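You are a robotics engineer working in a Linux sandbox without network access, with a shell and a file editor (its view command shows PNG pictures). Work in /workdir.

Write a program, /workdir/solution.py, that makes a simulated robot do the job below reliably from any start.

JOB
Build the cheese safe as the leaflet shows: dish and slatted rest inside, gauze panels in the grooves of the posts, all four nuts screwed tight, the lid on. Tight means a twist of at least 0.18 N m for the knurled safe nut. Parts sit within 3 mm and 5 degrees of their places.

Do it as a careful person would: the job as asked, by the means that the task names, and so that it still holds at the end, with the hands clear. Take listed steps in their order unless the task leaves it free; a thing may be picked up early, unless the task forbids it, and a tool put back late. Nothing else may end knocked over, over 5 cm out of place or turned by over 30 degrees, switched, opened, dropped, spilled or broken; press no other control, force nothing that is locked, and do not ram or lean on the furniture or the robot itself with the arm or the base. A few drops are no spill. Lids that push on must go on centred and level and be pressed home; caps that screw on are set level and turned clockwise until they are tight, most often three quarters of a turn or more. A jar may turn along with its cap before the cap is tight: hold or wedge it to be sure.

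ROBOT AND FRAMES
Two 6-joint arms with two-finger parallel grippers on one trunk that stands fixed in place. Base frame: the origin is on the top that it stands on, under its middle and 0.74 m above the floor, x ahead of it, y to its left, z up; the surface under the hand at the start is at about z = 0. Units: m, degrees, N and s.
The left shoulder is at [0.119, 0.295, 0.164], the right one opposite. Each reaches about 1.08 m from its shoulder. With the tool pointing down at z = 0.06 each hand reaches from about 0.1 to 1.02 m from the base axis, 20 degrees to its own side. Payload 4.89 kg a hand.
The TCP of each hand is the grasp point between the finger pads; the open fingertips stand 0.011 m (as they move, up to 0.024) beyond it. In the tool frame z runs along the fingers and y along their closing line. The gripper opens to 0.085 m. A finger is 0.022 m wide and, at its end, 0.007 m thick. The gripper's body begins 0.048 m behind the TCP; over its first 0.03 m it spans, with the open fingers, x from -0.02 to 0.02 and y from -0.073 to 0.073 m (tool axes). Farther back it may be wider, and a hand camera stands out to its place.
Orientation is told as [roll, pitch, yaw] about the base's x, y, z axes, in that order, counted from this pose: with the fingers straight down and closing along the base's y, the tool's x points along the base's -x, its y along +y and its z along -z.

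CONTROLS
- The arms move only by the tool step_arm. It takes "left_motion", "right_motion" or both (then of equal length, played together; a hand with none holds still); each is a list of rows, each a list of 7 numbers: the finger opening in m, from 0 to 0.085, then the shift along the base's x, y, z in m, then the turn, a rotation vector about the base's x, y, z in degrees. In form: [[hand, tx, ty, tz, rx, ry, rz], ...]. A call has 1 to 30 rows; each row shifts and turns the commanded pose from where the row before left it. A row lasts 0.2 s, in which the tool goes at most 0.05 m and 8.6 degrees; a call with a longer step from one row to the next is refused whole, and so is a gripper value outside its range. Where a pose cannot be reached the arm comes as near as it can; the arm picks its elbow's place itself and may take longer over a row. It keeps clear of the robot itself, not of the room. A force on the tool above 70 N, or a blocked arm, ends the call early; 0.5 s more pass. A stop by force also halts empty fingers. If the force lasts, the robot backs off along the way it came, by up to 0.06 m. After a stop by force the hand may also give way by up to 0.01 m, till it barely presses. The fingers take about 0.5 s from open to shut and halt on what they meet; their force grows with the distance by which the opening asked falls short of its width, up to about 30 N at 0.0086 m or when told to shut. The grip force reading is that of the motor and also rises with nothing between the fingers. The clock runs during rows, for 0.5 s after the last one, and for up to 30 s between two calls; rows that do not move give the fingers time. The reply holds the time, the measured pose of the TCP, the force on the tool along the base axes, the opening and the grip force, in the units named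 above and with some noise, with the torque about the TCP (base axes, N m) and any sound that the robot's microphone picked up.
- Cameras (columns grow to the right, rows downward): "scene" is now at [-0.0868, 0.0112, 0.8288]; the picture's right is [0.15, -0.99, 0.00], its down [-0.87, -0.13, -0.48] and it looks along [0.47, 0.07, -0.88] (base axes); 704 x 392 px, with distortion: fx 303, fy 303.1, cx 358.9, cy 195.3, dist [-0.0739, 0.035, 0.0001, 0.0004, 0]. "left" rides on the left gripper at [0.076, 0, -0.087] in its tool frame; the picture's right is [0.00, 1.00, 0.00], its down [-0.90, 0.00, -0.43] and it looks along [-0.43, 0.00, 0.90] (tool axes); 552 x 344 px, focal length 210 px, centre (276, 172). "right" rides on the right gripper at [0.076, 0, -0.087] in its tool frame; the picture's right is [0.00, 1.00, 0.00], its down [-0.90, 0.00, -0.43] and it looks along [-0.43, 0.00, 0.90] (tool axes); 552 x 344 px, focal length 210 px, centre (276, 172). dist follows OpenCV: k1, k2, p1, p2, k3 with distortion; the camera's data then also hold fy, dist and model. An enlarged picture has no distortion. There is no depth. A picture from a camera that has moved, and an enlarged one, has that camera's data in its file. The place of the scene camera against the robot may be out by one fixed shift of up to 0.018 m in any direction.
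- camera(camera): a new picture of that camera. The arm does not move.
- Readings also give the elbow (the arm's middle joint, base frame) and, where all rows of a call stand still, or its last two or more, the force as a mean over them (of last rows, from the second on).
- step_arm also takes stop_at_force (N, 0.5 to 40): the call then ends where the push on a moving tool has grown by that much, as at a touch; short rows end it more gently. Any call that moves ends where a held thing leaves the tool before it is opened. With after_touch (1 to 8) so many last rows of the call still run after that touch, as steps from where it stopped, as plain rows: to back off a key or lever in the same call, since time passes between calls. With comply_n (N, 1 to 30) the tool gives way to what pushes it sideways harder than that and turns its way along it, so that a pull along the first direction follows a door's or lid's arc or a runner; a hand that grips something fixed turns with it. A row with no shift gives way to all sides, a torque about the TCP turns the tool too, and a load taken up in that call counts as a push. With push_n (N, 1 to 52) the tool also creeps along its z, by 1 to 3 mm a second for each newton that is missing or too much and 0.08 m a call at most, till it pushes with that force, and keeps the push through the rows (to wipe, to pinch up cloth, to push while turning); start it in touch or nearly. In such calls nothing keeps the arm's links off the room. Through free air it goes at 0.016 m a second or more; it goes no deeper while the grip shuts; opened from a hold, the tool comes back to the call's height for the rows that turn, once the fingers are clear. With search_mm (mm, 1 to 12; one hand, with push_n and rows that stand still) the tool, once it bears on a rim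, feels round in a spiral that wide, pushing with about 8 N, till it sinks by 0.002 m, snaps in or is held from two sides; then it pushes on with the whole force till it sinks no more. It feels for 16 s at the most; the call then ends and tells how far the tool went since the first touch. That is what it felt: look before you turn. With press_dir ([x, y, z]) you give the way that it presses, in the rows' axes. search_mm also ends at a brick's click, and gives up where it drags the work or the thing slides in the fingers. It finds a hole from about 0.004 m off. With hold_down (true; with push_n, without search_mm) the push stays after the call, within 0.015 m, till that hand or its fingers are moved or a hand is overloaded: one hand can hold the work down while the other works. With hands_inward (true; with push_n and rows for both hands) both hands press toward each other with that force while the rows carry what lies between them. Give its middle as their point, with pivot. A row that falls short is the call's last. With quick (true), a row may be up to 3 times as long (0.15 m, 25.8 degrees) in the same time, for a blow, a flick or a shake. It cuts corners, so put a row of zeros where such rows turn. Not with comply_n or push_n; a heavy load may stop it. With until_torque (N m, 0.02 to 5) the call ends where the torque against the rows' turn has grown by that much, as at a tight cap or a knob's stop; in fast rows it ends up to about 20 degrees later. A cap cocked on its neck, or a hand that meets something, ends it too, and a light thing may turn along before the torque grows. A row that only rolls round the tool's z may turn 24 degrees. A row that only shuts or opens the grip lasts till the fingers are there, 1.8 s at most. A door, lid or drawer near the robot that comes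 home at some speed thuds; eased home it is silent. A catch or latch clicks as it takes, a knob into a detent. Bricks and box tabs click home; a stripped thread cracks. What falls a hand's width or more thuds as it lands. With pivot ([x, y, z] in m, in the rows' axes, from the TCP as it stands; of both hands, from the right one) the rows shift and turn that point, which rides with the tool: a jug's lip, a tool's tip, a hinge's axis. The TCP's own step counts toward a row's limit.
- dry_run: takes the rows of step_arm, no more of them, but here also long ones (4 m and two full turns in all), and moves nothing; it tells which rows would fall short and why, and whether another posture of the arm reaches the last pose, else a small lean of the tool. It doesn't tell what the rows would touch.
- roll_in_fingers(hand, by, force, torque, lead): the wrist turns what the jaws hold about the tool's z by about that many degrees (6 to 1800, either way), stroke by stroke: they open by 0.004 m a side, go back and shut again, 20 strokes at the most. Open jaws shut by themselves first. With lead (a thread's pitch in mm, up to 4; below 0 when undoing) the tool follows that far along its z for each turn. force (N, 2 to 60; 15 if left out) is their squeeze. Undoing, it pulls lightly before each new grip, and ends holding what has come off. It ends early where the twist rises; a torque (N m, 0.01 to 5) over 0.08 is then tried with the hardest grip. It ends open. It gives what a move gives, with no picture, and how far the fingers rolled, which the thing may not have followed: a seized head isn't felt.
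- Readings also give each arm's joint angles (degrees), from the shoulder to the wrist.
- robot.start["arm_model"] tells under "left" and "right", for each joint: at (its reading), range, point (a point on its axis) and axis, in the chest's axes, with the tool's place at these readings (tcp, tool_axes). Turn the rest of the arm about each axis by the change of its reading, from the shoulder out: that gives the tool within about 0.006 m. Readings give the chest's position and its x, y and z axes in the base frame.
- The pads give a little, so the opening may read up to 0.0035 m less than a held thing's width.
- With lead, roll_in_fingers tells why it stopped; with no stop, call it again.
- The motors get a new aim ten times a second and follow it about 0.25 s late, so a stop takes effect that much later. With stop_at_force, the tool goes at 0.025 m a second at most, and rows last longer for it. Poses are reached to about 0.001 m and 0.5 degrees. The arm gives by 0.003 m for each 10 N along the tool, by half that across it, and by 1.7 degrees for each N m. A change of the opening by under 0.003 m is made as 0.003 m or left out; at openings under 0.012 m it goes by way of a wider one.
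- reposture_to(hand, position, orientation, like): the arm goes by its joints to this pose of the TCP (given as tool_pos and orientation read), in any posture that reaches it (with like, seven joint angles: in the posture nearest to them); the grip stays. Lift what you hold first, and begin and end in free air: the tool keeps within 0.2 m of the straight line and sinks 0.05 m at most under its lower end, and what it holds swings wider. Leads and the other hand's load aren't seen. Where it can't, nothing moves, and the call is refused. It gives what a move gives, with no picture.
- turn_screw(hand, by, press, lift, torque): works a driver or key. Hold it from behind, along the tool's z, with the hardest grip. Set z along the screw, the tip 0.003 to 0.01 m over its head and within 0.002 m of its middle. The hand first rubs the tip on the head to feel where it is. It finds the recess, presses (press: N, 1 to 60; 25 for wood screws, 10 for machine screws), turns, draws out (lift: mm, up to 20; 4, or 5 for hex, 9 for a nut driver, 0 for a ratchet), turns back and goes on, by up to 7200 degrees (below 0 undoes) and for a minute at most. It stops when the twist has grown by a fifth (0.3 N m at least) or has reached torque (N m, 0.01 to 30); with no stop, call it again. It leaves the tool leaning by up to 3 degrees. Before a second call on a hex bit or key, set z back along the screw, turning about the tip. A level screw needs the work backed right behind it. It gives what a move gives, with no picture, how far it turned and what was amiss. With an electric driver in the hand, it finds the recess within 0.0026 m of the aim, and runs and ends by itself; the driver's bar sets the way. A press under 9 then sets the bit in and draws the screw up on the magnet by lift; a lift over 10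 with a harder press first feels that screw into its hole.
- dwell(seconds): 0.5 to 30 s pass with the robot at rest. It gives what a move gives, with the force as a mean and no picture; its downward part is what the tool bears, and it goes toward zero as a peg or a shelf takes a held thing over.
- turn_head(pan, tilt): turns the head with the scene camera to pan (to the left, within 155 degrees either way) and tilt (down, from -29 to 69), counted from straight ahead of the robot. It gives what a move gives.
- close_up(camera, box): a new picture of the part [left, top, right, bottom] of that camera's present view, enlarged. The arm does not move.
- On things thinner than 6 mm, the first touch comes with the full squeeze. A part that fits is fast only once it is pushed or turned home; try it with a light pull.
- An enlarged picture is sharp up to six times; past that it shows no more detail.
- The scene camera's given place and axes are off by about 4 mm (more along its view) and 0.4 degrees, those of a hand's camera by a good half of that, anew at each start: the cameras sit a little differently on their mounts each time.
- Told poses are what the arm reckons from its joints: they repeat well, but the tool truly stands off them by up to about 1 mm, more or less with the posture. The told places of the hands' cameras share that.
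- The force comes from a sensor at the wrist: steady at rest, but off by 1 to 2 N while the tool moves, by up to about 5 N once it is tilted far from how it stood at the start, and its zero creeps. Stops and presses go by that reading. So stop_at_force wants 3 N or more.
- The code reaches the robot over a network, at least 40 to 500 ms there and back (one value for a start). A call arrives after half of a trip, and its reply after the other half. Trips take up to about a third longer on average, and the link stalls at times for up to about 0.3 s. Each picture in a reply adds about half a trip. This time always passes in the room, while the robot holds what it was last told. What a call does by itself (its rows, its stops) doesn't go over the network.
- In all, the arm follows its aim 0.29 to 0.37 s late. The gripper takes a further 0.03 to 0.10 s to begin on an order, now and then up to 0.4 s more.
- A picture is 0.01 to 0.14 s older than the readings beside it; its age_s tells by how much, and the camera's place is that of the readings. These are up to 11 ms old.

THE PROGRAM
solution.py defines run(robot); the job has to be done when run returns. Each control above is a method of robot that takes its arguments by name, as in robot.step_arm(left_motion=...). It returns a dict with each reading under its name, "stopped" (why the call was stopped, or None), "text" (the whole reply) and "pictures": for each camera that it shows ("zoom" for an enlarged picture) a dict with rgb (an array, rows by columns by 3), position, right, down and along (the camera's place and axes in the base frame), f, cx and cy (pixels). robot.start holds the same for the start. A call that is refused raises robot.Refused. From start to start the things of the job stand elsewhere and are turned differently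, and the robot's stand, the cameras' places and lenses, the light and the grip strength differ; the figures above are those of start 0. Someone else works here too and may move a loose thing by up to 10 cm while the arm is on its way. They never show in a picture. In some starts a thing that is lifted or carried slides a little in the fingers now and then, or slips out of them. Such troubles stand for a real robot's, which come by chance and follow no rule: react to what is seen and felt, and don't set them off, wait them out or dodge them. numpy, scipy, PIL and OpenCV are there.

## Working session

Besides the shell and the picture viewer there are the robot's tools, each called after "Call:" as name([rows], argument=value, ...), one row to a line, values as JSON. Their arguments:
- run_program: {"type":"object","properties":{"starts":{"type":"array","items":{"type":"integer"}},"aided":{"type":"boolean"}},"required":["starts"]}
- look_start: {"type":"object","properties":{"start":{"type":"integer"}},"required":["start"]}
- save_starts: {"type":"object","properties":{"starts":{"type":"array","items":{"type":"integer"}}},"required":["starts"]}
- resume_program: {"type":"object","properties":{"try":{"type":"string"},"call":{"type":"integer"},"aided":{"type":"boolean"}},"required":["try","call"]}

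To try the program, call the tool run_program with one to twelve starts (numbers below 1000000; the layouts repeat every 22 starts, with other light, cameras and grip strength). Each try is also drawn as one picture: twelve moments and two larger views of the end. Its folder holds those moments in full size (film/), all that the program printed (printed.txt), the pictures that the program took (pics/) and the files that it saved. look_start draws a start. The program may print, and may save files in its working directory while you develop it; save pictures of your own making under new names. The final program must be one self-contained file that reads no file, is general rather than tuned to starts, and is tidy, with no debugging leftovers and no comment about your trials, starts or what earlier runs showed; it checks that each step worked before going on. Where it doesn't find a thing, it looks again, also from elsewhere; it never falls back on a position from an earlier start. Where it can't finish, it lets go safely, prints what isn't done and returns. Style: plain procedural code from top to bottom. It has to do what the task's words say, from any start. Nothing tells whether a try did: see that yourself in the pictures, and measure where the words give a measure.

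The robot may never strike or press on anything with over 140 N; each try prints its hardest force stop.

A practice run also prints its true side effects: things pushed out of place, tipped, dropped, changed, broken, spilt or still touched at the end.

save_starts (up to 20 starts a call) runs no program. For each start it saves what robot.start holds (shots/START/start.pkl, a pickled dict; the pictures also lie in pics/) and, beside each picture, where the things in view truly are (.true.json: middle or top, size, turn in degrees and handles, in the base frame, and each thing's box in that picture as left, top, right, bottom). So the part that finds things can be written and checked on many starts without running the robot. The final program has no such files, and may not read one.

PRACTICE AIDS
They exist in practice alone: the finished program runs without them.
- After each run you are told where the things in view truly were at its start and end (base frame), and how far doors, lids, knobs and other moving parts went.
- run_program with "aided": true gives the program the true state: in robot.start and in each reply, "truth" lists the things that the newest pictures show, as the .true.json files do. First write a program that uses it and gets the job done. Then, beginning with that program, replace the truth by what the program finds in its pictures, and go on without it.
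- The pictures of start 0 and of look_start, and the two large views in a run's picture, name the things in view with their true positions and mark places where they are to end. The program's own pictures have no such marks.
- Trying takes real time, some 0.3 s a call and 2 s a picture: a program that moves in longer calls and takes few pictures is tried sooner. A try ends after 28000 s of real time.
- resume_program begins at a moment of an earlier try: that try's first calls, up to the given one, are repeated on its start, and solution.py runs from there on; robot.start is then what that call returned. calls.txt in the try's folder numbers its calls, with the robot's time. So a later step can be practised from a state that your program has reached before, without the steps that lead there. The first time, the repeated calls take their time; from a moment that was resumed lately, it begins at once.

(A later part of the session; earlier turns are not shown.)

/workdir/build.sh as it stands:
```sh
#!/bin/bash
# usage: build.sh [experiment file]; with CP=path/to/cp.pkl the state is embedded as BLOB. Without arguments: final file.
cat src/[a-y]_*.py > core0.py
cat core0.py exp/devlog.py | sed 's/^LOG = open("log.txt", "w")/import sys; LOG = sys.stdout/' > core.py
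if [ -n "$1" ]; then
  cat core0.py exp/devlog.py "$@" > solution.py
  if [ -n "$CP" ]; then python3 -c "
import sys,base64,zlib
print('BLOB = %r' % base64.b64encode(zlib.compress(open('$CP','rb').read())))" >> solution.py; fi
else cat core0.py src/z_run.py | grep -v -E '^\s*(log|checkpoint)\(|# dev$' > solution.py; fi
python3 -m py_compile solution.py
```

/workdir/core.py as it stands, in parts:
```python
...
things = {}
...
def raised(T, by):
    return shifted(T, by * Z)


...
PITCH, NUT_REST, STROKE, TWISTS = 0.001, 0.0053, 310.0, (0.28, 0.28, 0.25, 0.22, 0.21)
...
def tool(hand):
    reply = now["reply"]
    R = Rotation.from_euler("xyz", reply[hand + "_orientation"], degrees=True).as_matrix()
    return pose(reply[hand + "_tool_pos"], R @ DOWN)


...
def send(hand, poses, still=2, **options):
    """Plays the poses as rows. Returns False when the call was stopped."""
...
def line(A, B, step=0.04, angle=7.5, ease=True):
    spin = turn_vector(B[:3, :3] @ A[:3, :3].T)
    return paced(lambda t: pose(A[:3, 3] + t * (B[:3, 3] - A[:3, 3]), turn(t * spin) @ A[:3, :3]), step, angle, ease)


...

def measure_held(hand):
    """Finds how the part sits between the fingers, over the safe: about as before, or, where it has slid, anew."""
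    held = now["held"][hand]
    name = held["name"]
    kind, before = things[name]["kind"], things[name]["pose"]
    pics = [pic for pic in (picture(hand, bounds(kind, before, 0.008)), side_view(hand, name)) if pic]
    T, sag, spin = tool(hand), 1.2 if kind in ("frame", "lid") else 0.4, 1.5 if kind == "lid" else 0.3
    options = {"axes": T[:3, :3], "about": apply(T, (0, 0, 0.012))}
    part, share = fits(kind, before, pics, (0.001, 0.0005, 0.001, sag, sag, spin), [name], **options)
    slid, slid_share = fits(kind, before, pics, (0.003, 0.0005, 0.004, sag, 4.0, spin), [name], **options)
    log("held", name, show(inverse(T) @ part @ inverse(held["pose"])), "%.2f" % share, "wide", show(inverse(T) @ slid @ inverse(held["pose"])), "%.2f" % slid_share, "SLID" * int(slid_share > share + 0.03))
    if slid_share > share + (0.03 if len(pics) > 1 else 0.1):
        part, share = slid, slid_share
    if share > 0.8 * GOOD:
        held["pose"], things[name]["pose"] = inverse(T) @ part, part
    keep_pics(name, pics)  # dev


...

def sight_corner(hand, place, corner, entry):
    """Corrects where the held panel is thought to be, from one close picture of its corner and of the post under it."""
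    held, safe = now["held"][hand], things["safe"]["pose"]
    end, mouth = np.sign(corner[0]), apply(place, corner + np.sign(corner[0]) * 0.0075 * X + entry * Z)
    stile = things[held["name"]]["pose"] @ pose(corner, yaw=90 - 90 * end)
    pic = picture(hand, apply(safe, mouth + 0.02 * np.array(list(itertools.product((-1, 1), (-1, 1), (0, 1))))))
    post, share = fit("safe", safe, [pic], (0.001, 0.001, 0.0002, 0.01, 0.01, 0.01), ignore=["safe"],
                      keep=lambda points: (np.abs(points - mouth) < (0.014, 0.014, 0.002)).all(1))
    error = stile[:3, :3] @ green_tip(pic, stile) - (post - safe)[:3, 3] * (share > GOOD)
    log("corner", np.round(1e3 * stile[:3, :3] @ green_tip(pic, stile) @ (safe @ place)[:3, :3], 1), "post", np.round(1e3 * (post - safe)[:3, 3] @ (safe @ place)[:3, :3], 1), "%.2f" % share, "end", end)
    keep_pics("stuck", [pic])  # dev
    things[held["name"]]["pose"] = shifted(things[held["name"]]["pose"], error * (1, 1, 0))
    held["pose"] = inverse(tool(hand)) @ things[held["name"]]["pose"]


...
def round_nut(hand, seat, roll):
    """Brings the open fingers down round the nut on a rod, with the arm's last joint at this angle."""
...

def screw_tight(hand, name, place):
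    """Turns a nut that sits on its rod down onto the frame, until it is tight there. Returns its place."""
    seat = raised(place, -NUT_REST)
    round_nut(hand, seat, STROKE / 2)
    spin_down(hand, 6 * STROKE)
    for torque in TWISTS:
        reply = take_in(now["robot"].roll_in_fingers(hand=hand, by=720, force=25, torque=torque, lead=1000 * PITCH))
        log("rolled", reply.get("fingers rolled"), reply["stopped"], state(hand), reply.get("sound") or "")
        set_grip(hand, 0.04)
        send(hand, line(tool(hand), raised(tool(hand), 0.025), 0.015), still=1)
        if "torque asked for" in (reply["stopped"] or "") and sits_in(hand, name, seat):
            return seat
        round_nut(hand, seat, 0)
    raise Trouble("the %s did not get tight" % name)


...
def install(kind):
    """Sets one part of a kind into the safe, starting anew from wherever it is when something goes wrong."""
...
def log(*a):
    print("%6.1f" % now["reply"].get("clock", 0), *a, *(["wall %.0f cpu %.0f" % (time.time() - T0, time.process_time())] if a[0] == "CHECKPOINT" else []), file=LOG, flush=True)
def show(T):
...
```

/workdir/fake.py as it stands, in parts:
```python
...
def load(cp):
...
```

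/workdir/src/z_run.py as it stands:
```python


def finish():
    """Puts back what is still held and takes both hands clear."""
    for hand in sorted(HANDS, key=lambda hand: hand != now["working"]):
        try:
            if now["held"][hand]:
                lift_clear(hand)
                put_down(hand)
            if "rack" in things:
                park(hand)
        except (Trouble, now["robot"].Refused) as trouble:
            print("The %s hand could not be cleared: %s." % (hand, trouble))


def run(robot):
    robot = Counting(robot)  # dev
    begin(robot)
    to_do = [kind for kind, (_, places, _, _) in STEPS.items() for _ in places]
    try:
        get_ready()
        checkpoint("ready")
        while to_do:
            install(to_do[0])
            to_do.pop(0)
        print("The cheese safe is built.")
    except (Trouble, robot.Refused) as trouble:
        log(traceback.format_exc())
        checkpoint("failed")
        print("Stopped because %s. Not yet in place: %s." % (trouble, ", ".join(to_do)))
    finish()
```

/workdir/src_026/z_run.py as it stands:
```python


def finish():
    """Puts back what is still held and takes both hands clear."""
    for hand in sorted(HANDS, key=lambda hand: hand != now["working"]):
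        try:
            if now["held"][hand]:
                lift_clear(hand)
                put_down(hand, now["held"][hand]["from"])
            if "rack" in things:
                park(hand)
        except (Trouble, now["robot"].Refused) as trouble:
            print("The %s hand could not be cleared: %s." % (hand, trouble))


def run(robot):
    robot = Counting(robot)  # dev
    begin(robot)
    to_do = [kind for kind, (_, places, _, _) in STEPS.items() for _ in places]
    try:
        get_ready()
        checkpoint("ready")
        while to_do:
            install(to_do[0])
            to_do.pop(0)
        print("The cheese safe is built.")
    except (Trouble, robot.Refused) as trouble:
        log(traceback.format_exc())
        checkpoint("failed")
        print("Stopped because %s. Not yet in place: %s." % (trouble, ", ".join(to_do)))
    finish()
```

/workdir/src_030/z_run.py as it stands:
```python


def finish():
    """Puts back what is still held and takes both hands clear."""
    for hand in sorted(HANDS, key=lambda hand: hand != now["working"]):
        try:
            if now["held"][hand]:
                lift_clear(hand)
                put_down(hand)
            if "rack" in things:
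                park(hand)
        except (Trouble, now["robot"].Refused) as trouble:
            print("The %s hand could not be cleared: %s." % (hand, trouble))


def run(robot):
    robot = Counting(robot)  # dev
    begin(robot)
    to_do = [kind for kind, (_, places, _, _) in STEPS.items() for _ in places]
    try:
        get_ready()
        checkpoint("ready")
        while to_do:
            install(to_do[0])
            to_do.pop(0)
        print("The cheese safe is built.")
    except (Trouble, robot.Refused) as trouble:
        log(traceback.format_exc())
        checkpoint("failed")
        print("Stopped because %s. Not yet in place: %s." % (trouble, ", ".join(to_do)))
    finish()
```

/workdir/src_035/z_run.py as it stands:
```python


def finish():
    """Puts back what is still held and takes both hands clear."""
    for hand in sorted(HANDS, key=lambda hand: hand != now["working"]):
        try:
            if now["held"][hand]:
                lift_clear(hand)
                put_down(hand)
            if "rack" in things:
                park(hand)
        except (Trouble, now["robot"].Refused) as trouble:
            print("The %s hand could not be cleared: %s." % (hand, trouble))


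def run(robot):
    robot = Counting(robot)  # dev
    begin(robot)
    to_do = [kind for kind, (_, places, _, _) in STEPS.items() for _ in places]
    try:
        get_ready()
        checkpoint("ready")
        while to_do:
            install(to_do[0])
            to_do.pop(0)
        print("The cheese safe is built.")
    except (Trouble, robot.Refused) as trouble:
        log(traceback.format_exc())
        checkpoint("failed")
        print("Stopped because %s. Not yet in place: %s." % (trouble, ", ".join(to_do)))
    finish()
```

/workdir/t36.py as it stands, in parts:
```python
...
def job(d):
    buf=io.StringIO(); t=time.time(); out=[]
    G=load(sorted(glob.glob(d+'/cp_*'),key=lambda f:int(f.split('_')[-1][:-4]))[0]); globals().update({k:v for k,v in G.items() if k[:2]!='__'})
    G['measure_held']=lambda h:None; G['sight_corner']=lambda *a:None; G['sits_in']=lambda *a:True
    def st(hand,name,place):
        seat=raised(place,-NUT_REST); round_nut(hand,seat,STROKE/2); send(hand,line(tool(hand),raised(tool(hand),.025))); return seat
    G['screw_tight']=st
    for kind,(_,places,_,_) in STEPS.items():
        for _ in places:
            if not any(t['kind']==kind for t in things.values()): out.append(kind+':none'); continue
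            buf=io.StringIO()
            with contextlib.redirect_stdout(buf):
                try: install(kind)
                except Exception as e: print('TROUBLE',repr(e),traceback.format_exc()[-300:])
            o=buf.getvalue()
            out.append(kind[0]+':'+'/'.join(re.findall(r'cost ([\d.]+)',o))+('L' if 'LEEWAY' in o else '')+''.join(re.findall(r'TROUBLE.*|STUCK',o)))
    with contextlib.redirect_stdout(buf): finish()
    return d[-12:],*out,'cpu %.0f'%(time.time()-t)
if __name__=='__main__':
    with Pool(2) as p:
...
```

```bash
cd /workdir && cat > t37.py <<'EOF'
from fake import *
import glob,io,contextlib,warnings,traceback
warnings.filterwarnings('ignore')
from multiprocessing import Pool
def job(d):
    buf=io.StringIO(); t=time.time(); out=[]
    cps=sorted(glob.glob(d+'/cp_*'),key=lambda f:int(f.split('_')[-1][:-4]))
    cp=None
    for f in cps:
        dd=pickle.load(open(f,'rb'))
        if any(k=='frame' for k,_ in dd['now']['built'].values()): cp=f; break
    if cp is None: return d,'no frame'
    G=load(cp); globals().update({k:v for k,v in G.items() if k[:2]!='__'})
    G['LOG']=buf
    G['measure_held']=lambda h:None; G['sight_corner']=lambda *a:None; G['sits_in']=lambda *a:True
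    tray=things['tray']['pose'][:3,3]
    for n,t_ in things.items():
        if t_['kind']=='nut':
            p=t_['pose'][:3,3]
            if abs(p[0]-tray[0])<0.14 and abs(p[1]-tray[1])<0.135: t_['pose'][2,3]=0.008
            out.append('%s z%.0f'%(n,1e3*t_['pose'][2,3]))
    def st(hand,name,place):
        seat=raised(place,-NUT_REST); round_nut(hand,seat,STROKE/2); send(hand,line(tool(hand),raised(tool(hand),.025))); return seat
    G['screw_tight']=st
    for kind in ('nut',)*4:
        if not any(t['kind']==kind for t in things.values()): out.append(kind+':none'); continue
        buf=io.StringIO(); G['LOG']=buf
        try: install(kind)
        except Exception as e: print('TROUBLE',repr(e),traceback.format_exc()[-300:],file=buf)
        o=buf.getvalue()
        out.append('\n    '+' / '.join(re.findall(r'cost (.*)',o))+('L' if 'LEEWAY' in o else '')+''.join(re.findall(r'TROUBLE.*|STUCK',o)))
    return d[-12:],*out,'cpu %.0f'%(time.time()-t)
if __name__=='__main__':
    with Pool(2) as p:
        for r in p.imap(job,sys.argv[1:]): print(*r,flush=True)
EOF
ls runs/ | grep 030; timeout 400 python3 t37.py runs/030_start* 2>&1 | cut -c1-220 | head -80
```

```text
030_start222
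030_start224
030_start232
030_start233
030_start234
030_start235
030_start236
030_start238
030_start239
030_start240
030_start241
030_start222 nut 0 z8 nut 1 z0 nut 2 z8 nut 3 z0 
    2.00 [-0.1 -0.4 32.2 | 0.0 15.0 80.0] 
    1.10 [4.5 1.6 28.2 | 0.0 15.0 20.0] 
    0.46 [0.0 0.0 26.8 | 0.0 0.0 0.0] 
    0.45 [0.0 0.0 26.8 | 0.0 0.0 40.0] cpu 28
runs/030_start224 no frame
runs/030_start232 no frame
030_start233 nut 0 z8 nut 1 z8 nut 2 z8 nut 3 z8 
    0.45 [0.0 0.0 26.8 | 0.0 0.0 0.0] 
    1.06 [4.8 0.0 28.2 | 0.0 15.0 0.0] 
    0.47 [0.0 0.0 26.8 | 0.0 0.0 0.0] 
    1.07 [4.5 1.6 28.2 | 0.0 15.0 20.0] cpu 35
030_start234 nut 0 z8 nut 1 z0 nut 2 z0 
    0.61 [0.0 0.0 26.8 | 0.0 0.0 -80.0] 
    2.48 [-2.0 11.1 28.6 | 0.0 40.0 100.0] 
    0.46 [0.0 0.0 26.8 | 0.0 0.0 0.0] nut:none cpu 20
030_start235 nut 0 z8 nut 1 z0 nut 2 z8 nut 3 z0 
    0.46 [0.0 0.0 26.8 | 0.0 0.0 -40.0] / 0.48 [0.0 0.0 26.8 | 0.0 0.0 -60.0] / 0.51 [0.0 0.0 26.8 | 0.0 0.0 -20.0] / 0.56 [0.0 0.0 26.8 | 0.0 0.0 0.0] / 0.61 [2.3 -1.9 26.8 | 0.0 0.0 -40.0] / 0.61 [0.0 0.0 26.8 | 0.0 0.
    1.06 [2.4 -4.1 28.2 | 0.0 15.0 -60.0] 
    1.88 [8.8 3.2 28.2 | 0.0 -28.0 -160.0] / 2.17 [10.6 3.9 28.6 | -0.0 40.0 20.0] 
    1.27 [0.5 3.0 29.3 | 0.0 0.0 80.0] cpu 106
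030_start236 nut 0 z0 nut 1 z8 nut 2 z0 nut 3 z8 
    1.75 [7.2 6.1 28.2 | -0.0 28.0 40.0] 
    0.44 [0.0 0.0 26.8 | 0.0 0.0 -40.0] 
    0.47 [0.0 0.0 26.8 | 0.0 0.0 -20.0] 
    1.69 [4.7 8.2 28.2 | 0.0 28.0 60.0] cpu 34
runs/030_start238 no frame
030_start239 nut 0 z8 nut 1 z8 nut 2 z8 nut 3 z0 
    1.05 [2.4 -4.1 28.2 | 0.0 15.0 -60.0] 
    1.65 [7.2 -6.1 28.2 | 0.0 28.0 -40.0] 
    1.07 [3.6 -3.1 28.2 | 0.0 15.0 -40.0] 
    1.68 [4.7 8.2 28.2 | 0.0 28.0 60.0] cpu 32
030_start240 nut 0 z8 nut 1 z8 nut 2 z8 nut 3 z0 
    1.05 [3.6 -3.1 28.2 | 0.0 15.0 -40.0] 
    1.35 [4.8 -0.0 28.2 | 0.0 -15.0 180.0] 
    1.06 [4.5 -1.6 28.2 | -0.0 15.0 -20.0] 
    1.07 [3.6 3.1 28.2 | 0.0 15.0 40.0] cpu 25
runs/030_start241 no frame
```

```bash
cd /workdir && ./build.sh src/z_run.py && rm -rf src_038 && cp -r src src_038
```

```text
(no output)
```

Call:
run_program(starts=[254,255,256,257,258,259,260,261,262,263,264,265])

```text
start 254: the program ran to its end; ended at 2084 s after 953 calls; force stops 0; side effects: none; picture: runs/038_start254/film.png
truly, at the start (base frame, m): cheese safe base middle [0.167, 0.071, 0.08], turned -102.0 degrees; grooved safe post middle [0.225, 0.534, 0.066], turned 90.0 degrees; grooved safe post middle [0.225, 0.468, 0.066], turned 90.0 degrees; grooved safe post middle [0.225, 0.402, 0.066], turned 90.0 degrees; grooved safe post middle [0.225, 0.336, 0.066], turned 90.0 degrees; long gauze panel middle [0.375, 0.435, 0.063], turned -90.0 degrees; long gauze panel middle [0.44, 0.435, 0.063], turned -90.0 degrees; short gauze panel middle [0.305, 0.504, 0.063], turned -90.0 degrees; short gauze panel middle [0.305, 0.366, 0.063], turned -90.0 degrees; little vinegar dish middle [0.6, 0.366, 0.018], turned 94.0 degrees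; slatted cheese rest middle [0.554, 0.484, 0.03], turned -92.0 degrees; safe top frame middle [0.386, -0.235, 0.024], turned -90.0 degrees; cheese safe lid middle [0.242, -0.183, 0.03], turned -90.0 degrees; knurled safe nut middle [0.117, -0.251, 0.009], turned 101.0 degrees; knurled safe nut middle [0.225, -0.342, 0.017], turned -102.0 degrees; knurled safe nut middle [0.271, -0.297, 0.017], turned -90.0 degrees
truly, at the end (base frame, m): cheese safe base middle [0.407, 0.099, 0.08], turned -90.0 degrees; grooved safe post middle [0.345, 0.194, 0.073], turned -91.0 degrees; grooved safe post middle [0.469, 0.194, 0.073], turned -179.0 degrees; grooved safe post middle [0.345, 0.004, 0.073], turned 0.0 degrees; grooved safe post middle [0.469, 0.004, 0.073], turned 91.0 degrees; long gauze panel middle [0.469, 0.098, 0.076], turned 90.0 degrees; long gauze panel middle [0.346, 0.098, 0.076], turned -90.0 degrees; short gauze panel middle [0.407, 0.004, 0.076], turned -180.0 degrees; short gauze panel middle [0.407, 0.194, 0.076], turned -180.0 degrees; little vinegar dish middle [0.408, 0.099, 0.025], turned 123.0 degrees; slatted cheese rest middle [0.407, 0.099, 0.037], turned 90.0 degrees; safe top frame middle [0.408, 0.098, 0.137], turned -90.0 degrees; cheese safe lid middle [0.407, 0.099, 0.157], turned -90.0 degrees; knurled safe nut middle [0.345, 0.004, 0.151], turned 63.0 degrees; knurled safe nut middle [0.469, 0.004, 0.151], turned -111.0 degrees; knurled safe nut middle [0.469, 0.194, 0.151], turned -111.0 degrees
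solution.py:1596: UserWarning: Gimbal lock detected. Setting third angle to zero since it is not possible to uniquely determine all angles.
  plan = plan_scoop(hand, name)
The cheese safe is built.

start 255: the program ran to its end; ended at 1845 s after 848 calls; force stops 0; side effects: none; picture: runs/038_start255/film.png
truly, at the start (base frame, m): cheese safe base middle [0.251, 0.161, 0.08], turned -124.0 degrees; grooved safe post middle [0.225, 0.584, 0.066], turned 90.0 degrees; grooved safe post middle [0.225, 0.518, 0.066], turned 90.0 degrees; grooved safe post middle [0.225, 0.452, 0.066], turned 90.0 degrees; grooved safe post middle [0.225, 0.386, 0.066], turned 90.0 degrees; long gauze panel middle [0.375, 0.485, 0.063], turned -90.0 degrees; long gauze panel middle [0.44, 0.485, 0.063], turned -90.0 degrees; short gauze panel middle [0.305, 0.554, 0.063], turned -90.0 degrees; short gauze panel middle [0.305, 0.416, 0.063], turned -90.0 degrees; little vinegar dish middle [0.566, 0.367, 0.018], turned 29.0 degrees; slatted cheese rest middle [0.601, 0.56, 0.027], turned 107.0 degrees; safe top frame middle [0.386, -0.185, 0.024], turned -90.0 degrees; cheese safe lid middle [0.242, -0.133, 0.03], turned -90.0 degrees; knurled safe nut middle [0.197, -0.255, 0.017], turned 10.0 degrees; knurled safe nut middle [0.215, -0.299, 0.017], turned -90.0 degrees; knurled safe nut middle [0.256, -0.248, 0.017], turned 43.0 degrees
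truly, at the end (base frame, m): cheese safe base middle [0.409, 0.155, 0.08], turned -93.0 degrees; grooved safe post middle [0.353, 0.253, 0.073], turned -92.0 degrees; grooved safe post middle [0.477, 0.246, 0.073], turned 177.0 degrees; grooved safe post middle [0.343, 0.063, 0.073], turned -3.0 degrees; grooved safe post middle [0.466, 0.057, 0.073], turned 86.0 degrees; long gauze panel middle [0.472, 0.152, 0.076], turned 87.0 degrees; long gauze panel middle [0.348, 0.158, 0.076], turned 87.0 degrees; short gauze panel middle [0.405, 0.06, 0.076], turned 177.0 degrees; short gauze panel middle [0.415, 0.25, 0.076], turned 177.0 degrees; little vinegar dish middle [0.41, 0.155, 0.025], turned 0.0 degrees; slatted cheese rest middle [0.409, 0.155, 0.037], turned -93.0 degrees; safe top frame middle [0.409, 0.155, 0.137], turned -93.0 degrees; cheese safe lid middle [0.409, 0.155, 0.157], turned -93.0 degrees; knurled safe nut middle [0.466, 0.057, 0.151], turned 33.0 degrees; knurled safe nut middle [0.343, 0.063, 0.151], turned -84.0 degrees; knurled safe nut middle [0.353, 0.253, 0.151], turned 26.0 degrees
The cheese safe is built.

start 256: the program ran to its end; ended at 1562 s after 719 calls; force stops 0; side effects: none; picture: runs/038_start256/film.png
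truly, at the start (base frame, m): cheese safe base middle [0.224, 0.12, 0.08], turned 59.0 degrees; grooved safe post middle [0.225, 0.584, 0.066], turned 90.0 degrees; grooved safe post middle [0.225, 0.518, 0.066], turned 90.0 degrees; long gauze panel middle [0.375, 0.485, 0.063], turned -90.0 degrees; long gauze panel middle [0.44, 0.485, 0.063], turned -90.0 degrees; short gauze panel middle [0.305, 0.416, 0.063], turned -90.0 degrees; little vinegar dish middle [0.595, 0.341, 0.018], turned 24.0 degrees; slatted cheese rest middle [0.563, 0.453, 0.03], turned 91.0 degrees; safe top frame middle [0.386, -0.185, 0.024], turned -90.0 degrees; cheese safe lid middle [0.242, -0.133, 0.03], turned -90.0 degrees; knurled safe nut middle [0.079, -0.22, 0.009], turned -10.0 degrees; knurled safe nut middle [0.204, -0.335, 0.013], turned -4.0 degrees; knurled safe nut middle [0.37, -0.34, 0.013], turned 180.0 degrees; knurled safe nut middle [0.271, -0.299, 0.017], turned -90.0 degrees; safe shelf board middle [0.559, 0.457, 0.004], turned -91.0 degrees; cheese safe leaflet middle [0.577, -0.26, 0.133], turned -90.0 degrees
truly, at the end (base frame, m): cheese safe base middle [0.413, 0.153, 0.08], turned 90.0 degrees; grooved safe post middle [0.476, 0.247, 0.073], turned -180.0 degrees; grooved safe post middle [0.352, 0.248, 0.073], turned -91.0 degrees; grooved safe post middle [0.35, 0.058, 0.073], turned 0.0 degrees; grooved safe post middle [0.475, 0.058, 0.073], turned 90.0 degrees; long gauze panel middle [0.475, 0.152, 0.076], turned 90.0 degrees; long gauze panel middle [0.351, 0.153, 0.076], turned 90.0 degrees; short gauze panel middle [0.413, 0.058, 0.076], turned 180.0 degrees; little vinegar dish middle [0.413, 0.152, 0.025], turned 72.0 degrees; slatted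 cheese rest middle [0.413, 0.152, 0.037], turned -90.0 degrees; safe top frame middle [0.413, 0.153, 0.137], turned -90.0 degrees; cheese safe lid middle [0.412, 0.153, 0.157], turned -90.0 degrees; knurled safe nut middle [0.475, 0.057, 0.151], turned -60.0 degrees; knurled safe nut middle [0.351, 0.058, 0.151], turned 97.0 degrees; knurled safe nut middle [0.352, 0.248, 0.151], turned -39.0 degrees; knurled safe nut middle [0.476, 0.247, 0.151], turned -55.0 degrees
The cheese safe is built.

start 257: the program ran to its end; ended at 1205 s after 591 calls; force stops 0; side effects: none; picture: runs/038_start257/film.png
truly, at the start (base frame, m): cheese safe base middle [0.216, -0.039, 0.08], turned 122.0 degrees; grooved safe post middle [0.275, 0.384, 0.066], turned 90.0 degrees; grooved safe post middle [0.275, 0.318, 0.066], turned 90.0 degrees; grooved safe post middle [0.275, 0.252, 0.066], turned 90.0 degrees; grooved safe post middle [0.275, 0.186, 0.066], turned 90.0 degrees; long gauze panel middle [0.425, 0.285, 0.063], turned -90.0 degrees; long gauze panel middle [0.49, 0.285, 0.063], turned -90.0 degrees; short gauze panel middle [0.355, 0.354, 0.063], turned -90.0 degrees; short gauze panel middle [0.355, 0.216, 0.063], turned -90.0 degrees; little vinegar dish middle [0.563, 0.163, 0.018], turned 159.0 degrees; slatted cheese rest middle [0.627, 0.386, 0.026], turned -31.0 degrees; safe top frame middle [0.436, -0.385, 0.024], turned -90.0 degrees; cheese safe lid middle [0.292, -0.333, 0.03], turned -90.0 degrees; knurled safe nut middle [0.16, -0.379, 0.009], turned 120.0 degrees; knurled safe nut middle [0.275, -0.491, 0.017], turned 19.0 degrees; knurled safe nut middle [0.39, -0.236, 0.009], turned 86.0 degrees
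truly, at the end (base frame, m): cheese safe base middle [0.407, -0.052, 0.08], turned 91.0 degrees; grooved safe post middle [0.344, 0.042, 0.073], turned -1.0 degrees; grooved safe post middle [0.468, 0.043, 0.073], turned -179.0 degrees; grooved safe post middle [0.47, -0.146, 0.073], turned 91.0 degrees; grooved safe post middle [0.347, -0.148, 0.073], turned 3.0 degrees; long gauze panel middle [0.425, 0.285, 0.063], turned -90.0 degrees; long gauze panel middle [0.49, 0.283, 0.063], turned -91.0 degrees; short gauze panel middle [0.355, 0.354, 0.063], turned -90.0 degrees; short gauze panel middle [0.355, 0.216, 0.063], turned -90.0 degrees; little vinegar dish middle [0.407, -0.052, 0.025], turned 106.0 degrees; slatted cheese rest middle [0.407, -0.053, 0.037], turned -89.0 degrees; safe top frame middle [0.436, -0.385, 0.024], turned -90.0 degrees; cheese safe lid middle [0.292, -0.333, 0.03], turned -90.0 degrees; knurled safe nut middle [0.16, -0.379, 0.009], turned 120.0 degrees; knurled safe nut middle [0.275, -0.491, 0.017], turned 19.0 degrees; knurled safe nut middle [0.39, -0.236, 0.009], turned 86.0 degrees
Stopped because the long 1 could not be set in. Not yet in place: long, long, short, short, frame, nut, nut, nut, nut, lid.

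start 258: the program ran to its end; ended at 1464 s after 675 calls; force stops 0; side effects: none; picture: runs/038_start258/film.png
truly, at the start (base frame, m): cheese safe base middle [0.209, 0.025, 0.08], turned -36.0 degrees; grooved safe post middle [0.275, 0.434, 0.066], turned 90.0 degrees; grooved safe post middle [0.275, 0.368, 0.066], turned 90.0 degrees; grooved safe post middle [0.275, 0.302, 0.066], turned 90.0 degrees; grooved safe post middle [0.275, 0.236, 0.066], turned 90.0 degrees; long gauze panel middle [0.425, 0.335, 0.063], turned -90.0 degrees; long gauze panel middle [0.49, 0.335, 0.063], turned -90.0 degrees; short gauze panel middle [0.355, 0.404, 0.063], turned -90.0 degrees; short gauze panel middle [0.355, 0.266, 0.063], turned -90.0 degrees; little vinegar dish middle [0.624, 0.193, 0.014], turned -49.0 degrees; slatted cheese rest middle [0.627, 0.381, 0.03], turned -98.0 degrees; safe top frame middle [0.436, -0.335, 0.024], turned -90.0 degrees; cheese safe lid middle [0.292, -0.283, 0.03], turned -90.0 degrees; knurled safe nut middle [0.149, -0.321, 0.009], turned 179.0 degrees; knurled safe nut middle [0.234, -0.479, 0.01], turned 87.0 degrees; knurled safe nut middle [0.321, -0.397, 0.017], turned -90.0 degrees
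truly, at the end (base frame, m): cheese safe base middle [0.411, -0.001, 0.08], turned -89.0 degrees; grooved safe post middle [0.472, 0.095, 0.073], turned -179.0 degrees; grooved safe post middle [0.347, 0.094, 0.073], turned -88.0 degrees; grooved safe post middle [0.35, -0.096, 0.073], turned 1.0 degrees; grooved safe post middle [0.474, -0.095, 0.073], turned 91.0 degrees; long gauze panel middle [0.473, 0.0, 0.076], turned 90.0 degrees; long gauze panel middle [0.348, -0.002, 0.076], turned 91.0 degrees; short gauze panel middle [0.412, -0.096, 0.076], turned -179.0 degrees; little vinegar dish middle [0.411, -0.001, 0.025], turned 0.0 degrees; slatted cheese rest middle [0.411, -0.001, 0.037], turned 91.0 degrees; safe top frame middle [0.41, -0.001, 0.137], turned 90.0 degrees; cheese safe lid middle [0.41, 0.0, 0.157], turned -89.0 degrees; knurled safe nut middle [0.471, 0.095, 0.151], turned 105.0 degrees; knurled safe nut middle [0.347, 0.094, 0.151], turned 143.0 degrees; knurled safe nut middle [0.474, -0.095, 0.151], turned -42.0 degrees; knurled safe nut middle [0.35, -0.096, 0.151], turned -34.0 degrees
The cheese safe is built.

start 259: the program ran to its end; ended at 457 s after 225 calls; force stops 0; side effects: none; picture: runs/038_start259/film.png
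truly, at the start (base frame, m): cheese safe base middle [0.191, -0.056, 0.08], turned 179.0 degrees; grooved safe post middle [0.225, 0.434, 0.066], turned 90.0 degrees; grooved safe post middle [0.225, 0.368, 0.066], turned 90.0 degrees; grooved safe post middle [0.225, 0.302, 0.066], turned 90.0 degrees; grooved safe post middle [0.225, 0.236, 0.066], turned 90.0 degrees; long gauze panel middle [0.375, 0.335, 0.063], turned -90.0 degrees; long gauze panel middle [0.44, 0.335, 0.063], turned -90.0 degrees; short gauze panel middle [0.305, 0.404, 0.063], turned -90.0 degrees; short gauze panel middle [0.305, 0.266, 0.063], turned -90.0 degrees; little vinegar dish middle [0.608, 0.222, 0.018], turned -58.0 degrees; slatted cheese rest middle [0.591, 0.423, 0.026], turned -103.0 degrees; safe top frame middle [0.386, -0.335, 0.024], turned -90.0 degrees; cheese safe lid middle [0.242, -0.283, 0.03], turned -90.0 degrees; knurled safe nut middle [0.271, -0.397, 0.017], turned -90.0 degrees; knurled safe nut middle [0.261, -0.446, 0.017], turned 60.0 degrees; cheese safe leaflet middle [0.577, -0.41, 0.133], turned -90.0 degrees
truly, at the end (base frame, m): cheese safe base middle [0.41, 0.002, 0.08], turned 91.0 degrees; grooved safe post middle [0.225, 0.434, 0.066], turned 90.0 degrees; grooved safe post middle [0.225, 0.368, 0.066], turned 90.0 degrees; grooved safe post middle [0.225, 0.302, 0.066], turned 90.0 degrees; grooved safe post middle [0.225, 0.236, 0.066], turned 90.0 degrees; long gauze panel middle [0.375, 0.335, 0.063], turned -90.0 degrees; long gauze panel middle [0.44, 0.335, 0.063], turned -90.0 degrees; short gauze panel middle [0.305, 0.404, 0.063], turned -90.0 degrees; short gauze panel middle [0.305, 0.266, 0.063], turned -90.0 degrees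; little vinegar dish middle [0.41, 0.001, 0.025], turned -82.0 degrees; slatted cheese rest middle [0.669, 0.133, 0.022], turned 28.0 degrees; safe top frame middle [0.386, -0.335, 0.024], turned -90.0 degrees; cheese safe lid middle [0.242, -0.283, 0.03], turned -90.0 degrees; knurled safe nut middle [0.09, -0.298, 0.009], turned 138.0 degrees; knurled safe nut middle [0.215, -0.449, 0.017], turned -90.0 degrees; knurled safe nut middle [0.271, -0.397, 0.017], turned -90.0 degrees
Stopped because the rest was not found. Not yet in place: rest, post, post, post, post, long, long, short, short, frame, nut, nut, nut, nut, lid.

start 260: the program ran to its end; ended at 1666 s after 822 calls; force stops 0; side effects: none; picture: runs/038_start260/film.png
truly, at the start (base frame, m): cheese safe base middle [0.192, 0.136, 0.08], turned -97.0 degrees; grooved safe post middle [0.275, 0.534, 0.066], turned 90.0 degrees; grooved safe post middle [0.275, 0.468, 0.066], turned 90.0 degrees; grooved safe post middle [0.275, 0.402, 0.066], turned 90.0 degrees; grooved safe post middle [0.275, 0.336, 0.066], turned 90.0 degrees; long gauze panel middle [0.425, 0.435, 0.063], turned -90.0 degrees; long gauze panel middle [0.49, 0.435, 0.063], turned -90.0 degrees; short gauze panel middle [0.355, 0.504, 0.063], turned -90.0 degrees; short gauze panel middle [0.355, 0.366, 0.063], turned -90.0 degrees; little vinegar dish middle [0.617, 0.346, 0.018], turned -118.0 degrees; slatted cheese rest middle [0.622, 0.565, 0.026], turned 17.0 degrees; safe top frame middle [0.436, -0.235, 0.024], turned -90.0 degrees; cheese safe lid middle [0.292, -0.183, 0.03], turned -90.0 degrees; knurled safe nut middle [0.259, -0.361, 0.017], turned -39.0 degrees; knurled safe nut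 middle [0.44, -0.09, 0.01], turned 63.0 degrees; knurled safe nut middle [0.321, -0.349, 0.017], turned -90.0 degrees
truly, at the end (base frame, m): cheese safe base middle [0.41, 0.097, 0.08], turned -88.0 degrees; grooved safe post middle [0.469, 0.194, 0.073], turned -178.0 degrees; grooved safe post middle [0.352, 0.001, 0.073], turned 2.0 degrees; grooved safe post middle [0.475, 0.005, 0.073], turned 93.0 degrees; long gauze panel middle [0.472, 0.099, 0.076], turned 92.0 degrees; long gauze panel middle [0.348, 0.095, 0.076], turned 92.0 degrees; short gauze panel middle [0.413, 0.002, 0.076], turned -178.0 degrees; little vinegar dish middle [0.41, 0.097, 0.025], turned -145.0 degrees; slatted cheese rest middle [0.41, 0.098, 0.037], turned -88.0 degrees; safe top frame middle [0.411, 0.098, 0.137], turned -88.0 degrees; cheese safe lid middle [0.41, 0.098, 0.157], turned -88.0 degrees; knurled safe nut middle [0.469, 0.194, 0.151], turned -113.0 degrees; knurled safe nut middle [0.345, 0.19, 0.151], turned 12.0 degrees; knurled safe nut middle [0.351, 0.0, 0.151], turned 27.0 degrees; knurled safe nut middle [0.475, 0.005, 0.151], turned -56.0 degrees; cheese safe leaflet middle [0.627, -0.31, 0.133], turned -90.0 degrees
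The cheese safe is built.

start 261: the program ran to its end; ended at 693 s after 425 calls; force stops 0; side effects: none; picture: runs/038_start261/film.png
truly, at the start (base frame, m): cheese safe base middle [0.293, -0.094, 0.08], turned 155.0 degrees; grooved safe post middle [0.225, 0.384, 0.066], turned 90.0 degrees; grooved safe post middle [0.225, 0.318, 0.066], turned 90.0 degrees; grooved safe post middle [0.225, 0.252, 0.066], turned 90.0 degrees; grooved safe post middle [0.225, 0.186, 0.066], turned 90.0 degrees; long gauze panel middle [0.375, 0.285, 0.063], turned -90.0 degrees; long gauze panel middle [0.44, 0.285, 0.063], turned -90.0 degrees; short gauze panel middle [0.305, 0.354, 0.063], turned -90.0 degrees; short gauze panel middle [0.305, 0.216, 0.063], turned -90.0 degrees; little vinegar dish middle [0.583, 0.165, 0.018], turned 176.0 degrees; slatted cheese rest middle [0.577, 0.284, 0.03], turned 83.0 degrees; safe top frame middle [0.386, -0.385, 0.024], turned -90.0 degrees; cheese safe lid middle [0.242, -0.333, 0.03], turned -90.0 degrees; knurled safe nut middle [0.144, -0.313, 0.009], turned -102.0 degrees; knurled safe nut middle [0.271, -0.447, 0.017], turned -90.0 degrees; knurled safe nut middle [0.271, -0.499, 0.017], turned -90.0 degrees
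truly, at the end (base frame, m): cheese safe base middle [0.409, -0.051, 0.08], turned 90.0 degrees; grooved safe post middle [0.347, 0.043, 0.073], turned -89.0 degrees; grooved safe post middle [0.471, 0.044, 0.073], turned -179.0 degrees; grooved safe post middle [0.472, -0.146, 0.073], turned 90.0 degrees; grooved safe post middle [0.348, -0.147, 0.073], turned 0.0 degrees; long gauze panel middle [0.347, -0.053, 0.076], turned 90.0 degrees; long gauze panel middle [0.137, 0.007, 0.003], turned 135.0 degrees; short gauze panel middle [0.305, 0.354, 0.063], turned -90.0 degrees; short gauze panel middle [0.305, 0.216, 0.063], turned -90.0 degrees; little vinegar dish middle [0.409, -0.051, 0.025], turned 56.0 degrees; slatted cheese rest middle [0.409, -0.051, 0.037], turned -90.0 degrees; safe top frame middle [0.386, -0.385, 0.024], turned -90.0 degrees; cheese safe lid middle [0.242, -0.333, 0.03], turned -90.0 degrees; knurled safe nut middle [0.144, -0.313, 0.009], turned -102.0 degrees; knurled safe nut middle [0.191, -0.494, 0.017], turned -124.0 degrees; knurled safe nut middle [0.271, -0.447, 0.017], turned -90.0 degrees
Stopped because no hand can take the long 1. Not yet in place: long, short, short, frame, nut, nut, nut, nut, lid.

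start 262: the program ran to its end; ended at 1760 s after 725 calls; force stops 0; side effects: none; picture: runs/038_start262/film.png
truly, at the start (base frame, m): cheese safe base middle [0.228, 0.053, 0.08], turned -85.0 degrees; grooved safe post middle [0.225, 0.484, 0.066], turned 90.0 degrees; grooved safe post middle [0.225, 0.418, 0.066], turned 90.0 degrees; grooved safe post middle [0.225, 0.352, 0.066], turned 90.0 degrees; grooved safe post middle [0.225, 0.286, 0.066], turned 90.0 degrees; long gauze panel middle [0.375, 0.385, 0.063], turned -90.0 degrees; long gauze panel middle [0.44, 0.385, 0.063], turned -90.0 degrees; short gauze panel middle [0.305, 0.454, 0.063], turned -90.0 degrees; short gauze panel middle [0.305, 0.316, 0.063], turned -90.0 degrees; little vinegar dish middle [0.61, 0.303, 0.018], turned 0.0 degrees; slatted cheese rest middle [0.587, 0.422, 0.026], turned 89.0 degrees; safe top frame middle [0.386, -0.285, 0.024], turned -90.0 degrees; cheese safe lid middle [0.242, -0.233, 0.03], turned -90.0 degrees; knurled safe nut middle [0.134, -0.22, 0.009], turned -178.0 degrees; knurled safe nut middle [0.215, -0.399, 0.017], turned -90.0 degrees; knurled safe nut middle [0.271, -0.347, 0.017], turned -90.0 degrees
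truly, at the end (base frame, m): cheese safe base middle [0.413, 0.045, 0.08], turned -91.0 degrees; grooved safe post middle [0.477, 0.139, 0.073], turned 179.0 degrees; grooved safe post middle [0.352, 0.141, 0.073], turned -90.0 degrees; grooved safe post middle [0.349, -0.048, 0.073], turned -1.0 degrees; grooved safe post middle [0.473, -0.051, 0.073], turned 89.0 degrees; long gauze panel middle [0.475, 0.044, 0.076], turned -91.0 degrees; long gauze panel middle [0.351, 0.046, 0.076], turned 89.0 degrees; short gauze panel middle [0.411, -0.05, 0.076], turned 179.0 degrees; short gauze panel middle [0.415, 0.141, 0.076], turned 179.0 degrees; little vinegar dish middle [0.413, 0.045, 0.025], turned 31.0 degrees; slatted cheese rest middle [0.413, 0.045, 0.037], turned -91.0 degrees; safe top frame middle [0.413, 0.045, 0.137], turned -91.0 degrees; cheese safe lid middle [0.413, 0.045, 0.157], turned -91.0 degrees; knurled safe nut middle [0.476, 0.139, 0.151], turned 169.0 degrees; knurled safe nut middle [0.473, -0.051, 0.151], turned 93.0 degrees; knurled safe nut middle [0.349, -0.049, 0.151], turned -64.0 degrees
The cheese safe is built.

start 263: the program ran to its end; ended at 1556 s after 672 calls; force stops 0; side effects: none; picture: runs/038_start263/film.png
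truly, at the start (base frame, m): cheese safe base middle [0.193, -0.013, 0.08], turned -92.0 degrees; grooved safe post middle [0.175, 0.434, 0.066], turned 90.0 degrees; grooved safe post middle [0.175, 0.368, 0.066], turned 90.0 degrees; grooved safe post middle [0.175, 0.302, 0.066], turned 90.0 degrees; grooved safe post middle [0.175, 0.236, 0.066], turned 90.0 degrees; long gauze panel middle [0.325, 0.335, 0.063], turned -90.0 degrees; long gauze panel middle [0.39, 0.335, 0.063], turned -90.0 degrees; short gauze panel middle [0.255, 0.404, 0.063], turned -90.0 degrees; short gauze panel middle [0.255, 0.266, 0.063], turned -90.0 degrees; little vinegar dish middle [0.555, 0.202, 0.017], turned -57.0 degrees; slatted cheese rest middle [0.543, 0.373, 0.03], turned -74.0 degrees; safe top frame middle [0.336, -0.335, 0.024], turned -90.0 degrees; cheese safe lid middle [0.192, -0.283, 0.03], turned -90.0 degrees; knurled safe nut middle [0.071, -0.288, 0.009], turned 57.0 degrees; knurled safe nut middle [0.221, -0.397, 0.017], turned -90.0 degrees; knurled safe nut middle [0.221, -0.449, 0.017], turned -90.0 degrees
truly, at the end (base frame, m): cheese safe base middle [0.407, 0.002, 0.08], turned -90.0 degrees; grooved safe post middle [0.345, 0.097, 0.073], turned -89.0 degrees; grooved safe post middle [0.344, -0.093, 0.073], turned -1.0 degrees; grooved safe post middle [0.469, 0.097, 0.073], turned 179.0 degrees; grooved safe post middle [0.469, -0.093, 0.073], turned 90.0 degrees; long gauze panel middle [0.469, 0.002, 0.076], turned 90.0 degrees; short gauze panel middle [0.407, -0.093, 0.076], turned 180.0 degrees; short gauze panel middle [0.407, 0.098, 0.076], turned 0.0 degrees; little vinegar dish middle [0.407, 0.001, 0.025], turned -27.0 degrees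; slatted cheese rest middle [0.406, 0.002, 0.037], turned -90.0 degrees; safe top frame middle [0.407, 0.003, 0.137], turned -90.0 degrees; cheese safe lid middle [0.406, 0.002, 0.157], turned -90.0 degrees; knurled safe nut middle [0.469, 0.097, 0.151], turned -36.0 degrees; knurled safe nut middle [0.344, -0.093, 0.151], turned -96.0 degrees; knurled safe nut middle [0.345, 0.097, 0.151], turned -80.0 degrees; knurled safe nut middle [0.468, -0.093, 0.151], turned -39.0 degrees
solution.py:1228: UserWarning: Gimbal lock detected. Setting third angle to zero since it is not possible to uniquely determine all angles.
  T, share = fits(kind, T, pics, (shift,) * 3 + (lean,) * 3, [name])
solution.py:1272: UserWarning: Gimbal lock detected. Setting third angle to zero since it is not possible to uniquely determine all angles.
  hunted = [identify(name, kind, pics, look_alikes(kind, T)[:4]) for T in hunt(kind, pics, place, 0.13, [name])] if pics else []
The cheese safe is built.

start 264: the program ran to its end; ended at 1171 s after 545 calls; force stops 0; side effects: none; picture: runs/038_start264/film.png
truly, at the start (base frame, m): cheese safe base middle [0.189, 0.101, 0.08], turned -86.0 degrees; grooved safe post middle [0.225, 0.484, 0.066], turned 90.0 degrees; grooved safe post middle [0.225, 0.418, 0.066], turned 90.0 degrees; grooved safe post middle [0.225, 0.352, 0.066], turned 90.0 degrees; grooved safe post middle [0.225, 0.286, 0.066], turned 90.0 degrees; long gauze panel middle [0.375, 0.385, 0.063], turned -90.0 degrees; long gauze panel middle [0.44, 0.385, 0.063], turned -90.0 degrees; short gauze panel middle [0.305, 0.454, 0.063], turned -90.0 degrees; short gauze panel middle [0.305, 0.316, 0.063], turned -90.0 degrees; little vinegar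 dish middle [0.581, 0.27, 0.015], turned -147.0 degrees; slatted cheese rest middle [0.567, 0.452, 0.03], turned -89.0 degrees; safe top frame middle [0.386, -0.285, 0.024], turned -90.0 degrees; cheese safe lid middle [0.242, -0.233, 0.03], turned -90.0 degrees; knurled safe nut middle [0.149, -0.229, 0.009], turned 124.0 degrees; knurled safe nut middle [0.205, -0.401, 0.017], turned 96.0 degrees; knurled safe nut middle [0.271, -0.347, 0.017], turned -90.0 degrees
truly, at the end (base frame, m): cheese safe base middle [0.406, 0.047, 0.08], turned -90.0 degrees; grooved safe post middle [0.467, 0.142, 0.073], turned -179.0 degrees; grooved safe post middle [0.343, 0.141, 0.073], turned -91.0 degrees; grooved safe post middle [0.345, -0.049, 0.073], turned 2.0 degrees; grooved safe post middle [0.469, -0.048, 0.073], turned 90.0 degrees; long gauze panel middle [0.375, 0.385, 0.063], turned -90.0 degrees; long gauze panel middle [0.44, 0.386, 0.063], turned -90.0 degrees; short gauze panel middle [0.305, 0.454, 0.063], turned -90.0 degrees; short gauze panel middle [0.305, 0.316, 0.063], turned -90.0 degrees; little vinegar dish middle [0.406, 0.047, 0.025], turned -126.0 degrees; slatted cheese rest middle [0.406, 0.047, 0.037], turned 90.0 degrees; safe top frame middle [0.386, -0.285, 0.024], turned -90.0 degrees; cheese safe lid middle [0.242, -0.233, 0.03], turned -90.0 degrees; knurled safe nut middle [0.149, -0.229, 0.009], turned 124.0 degrees; knurled safe nut middle [0.205, -0.401, 0.017], turned 96.0 degrees; knurled safe nut middle [0.271, -0.347, 0.017], turned -90.0 degrees
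Stopped because the long 1 could not be set in. Not yet in place: long, long, short, short, frame, nut, nut, nut, nut, lid.

start 265: the program ran to its end; ended at 1432 s after 631 calls; force stops 0; side effects: none; picture: runs/038_start265/film.png
truly, at the start (base frame, m): cheese safe base middle [0.186, 0.068, 0.08], turned -67.0 degrees; grooved safe post middle [0.225, 0.484, 0.066], turned 90.0 degrees; grooved safe post middle [0.225, 0.418, 0.066], turned 90.0 degrees; grooved safe post middle [0.225, 0.352, 0.066], turned 90.0 degrees; grooved safe post middle [0.225, 0.286, 0.066], turned 90.0 degrees; long gauze panel middle [0.375, 0.385, 0.063], turned -90.0 degrees; long gauze panel middle [0.44, 0.385, 0.063], turned -90.0 degrees; short gauze panel middle [0.305, 0.454, 0.063], turned -90.0 degrees; short gauze panel middle [0.305, 0.316, 0.063], turned -90.0 degrees; little vinegar dish middle [0.551, 0.24, 0.014], turned 110.0 degrees; slatted cheese rest middle [0.602, 0.5, 0.026], turned 86.0 degrees; safe top frame middle [0.386, -0.285, 0.024], turned -90.0 degrees; cheese safe lid middle [0.242, -0.233, 0.03], turned -90.0 degrees; knurled safe nut middle [0.215, -0.399, 0.017], turned -90.0 degrees; knurled safe nut middle [0.271, -0.347, 0.017], turned -90.0 degrees; knurled safe nut middle [0.26, -0.416, 0.017], turned 38.0 degrees
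truly, at the end (base frame, m): cheese safe base middle [0.411, 0.046, 0.08], turned -90.0 degrees; grooved safe post middle [0.474, 0.14, 0.073], turned 180.0 degrees; grooved safe post middle [0.35, 0.141, 0.073], turned -90.0 degrees; grooved safe post middle [0.348, -0.049, 0.073], turned -1.0 degrees; grooved safe post middle [0.473, -0.05, 0.073], turned 90.0 degrees; long gauze panel middle [0.473, 0.045, 0.076], turned 90.0 degrees; long gauze panel middle [0.349, 0.046, 0.076], turned 89.0 degrees; short gauze panel middle [0.411, -0.05, 0.076], turned 180.0 degrees; little vinegar dish middle [0.411, 0.046, 0.025], turned 90.0 degrees; slatted cheese rest middle [0.411, 0.046, 0.037], turned -90.0 degrees; safe top frame middle [0.411, 0.045, 0.137], turned -91.0 degrees; cheese safe lid middle [0.411, 0.046, 0.157], turned -91.0 degrees; knurled safe nut middle [0.474, 0.14, 0.151], turned 163.0 degrees; knurled safe nut middle [0.473, -0.05, 0.151], turned 98.0 degrees; knurled safe nut middle [0.349, -0.049, 0.151], turned -34.0 degrees; knurled safe nut middle [0.35, 0.141, 0.151], turned 60.0 degrees
The cheese safe is built.
```

```bash
cd /workdir && cat sm.sh lg.sh && P=. ./sm.sh 038 257 259 261 264 | cut -c1-200 | head -230
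```

```text
#!/bin/bash
r=$1; shift
for s in "$@"; do echo "=== $s"; NT=1 W=${W:-140} ./lg.sh $r $s ${P:-MODE} | grep -E 'MODE|DROPPED|LOCATED|LOST|STUCK|GAVE|FAKE|scoop|TROUBLE|Error|LEEWAY|NO FLIP|HARNESS|SLIP|HARD' | grep -v 'TROUBLE dropped' | head -${N:-24}; done
#!/bin/bash
# lg.sh run start [from-pattern] : log without the fit lines
grep -v '   fit ' runs/$1_start$2/log.txt | sed -E -e 's/stopped in row/row/; s/the force on the tool changed by as much as was asked; *(the *)?[a-z]*/touch/; s/ w 0\.0([0-9]{3}) g [0-9]+/ w\1/' ${NT:+-e 's/tool \[[^]]*\] //'} | awk -v p="$3" 'p==""||f||$0~p{f=1;print}' | grep -v -E '^  +[A-Za-z^~]|^Trace|^$' | cut -c1-${W:-200}
=== 257
 374.2 SLIP post 7 F [-0.5, 0.4, -0.1] T [-0.06, -0.08, -0.03] w000 row 10 (left hand): the held thing left the tool; None
 374.2 TROUBLE the post 7 slipped out of the fingers
 809.2 TROUBLE the long 1 did not go in
1163.8 TROUBLE the long 1 did not go in
=== 259
 203.5 SLIP rest F [-0.1, 0.0, -0.2] T [-0.02, -0.01, 0.01] w000 row 24 (left hand): the held thing left the tool; None
 203.5 TROUBLE the rest slipped out of the fingers
=== 261
 443.9 SLIP long 1 F [0.7, -1.0, 0.2] T [0.18, 0.11, 0.02] w000 row 19 (left hand): the held thing left the tool; None
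 443.9 TROUBLE the long 1 slipped out of the fingers
 553.7 STUCK long 1 [176.2 45.3 2.5 | -90.0 0.1 135.0]
 637.8 STUCK long 1 [176.2 45.3 2.5 | -90.0 0.1 135.0]
 641.2 LEEWAY 0.004
 662.1 STUCK long 1 [176.2 45.3 2.5 | -90.0 0.1 135.0]
 665.8 LEEWAY 0.009
 686.4 STUCK long 1 [176.2 45.3 2.5 | -90.0 0.1 135.0]
 689.9 LEEWAY 0.009
=== 264
 761.6 TROUBLE the long 1 did not go in
1125.8 TROUBLE the long 1 did not go in
```

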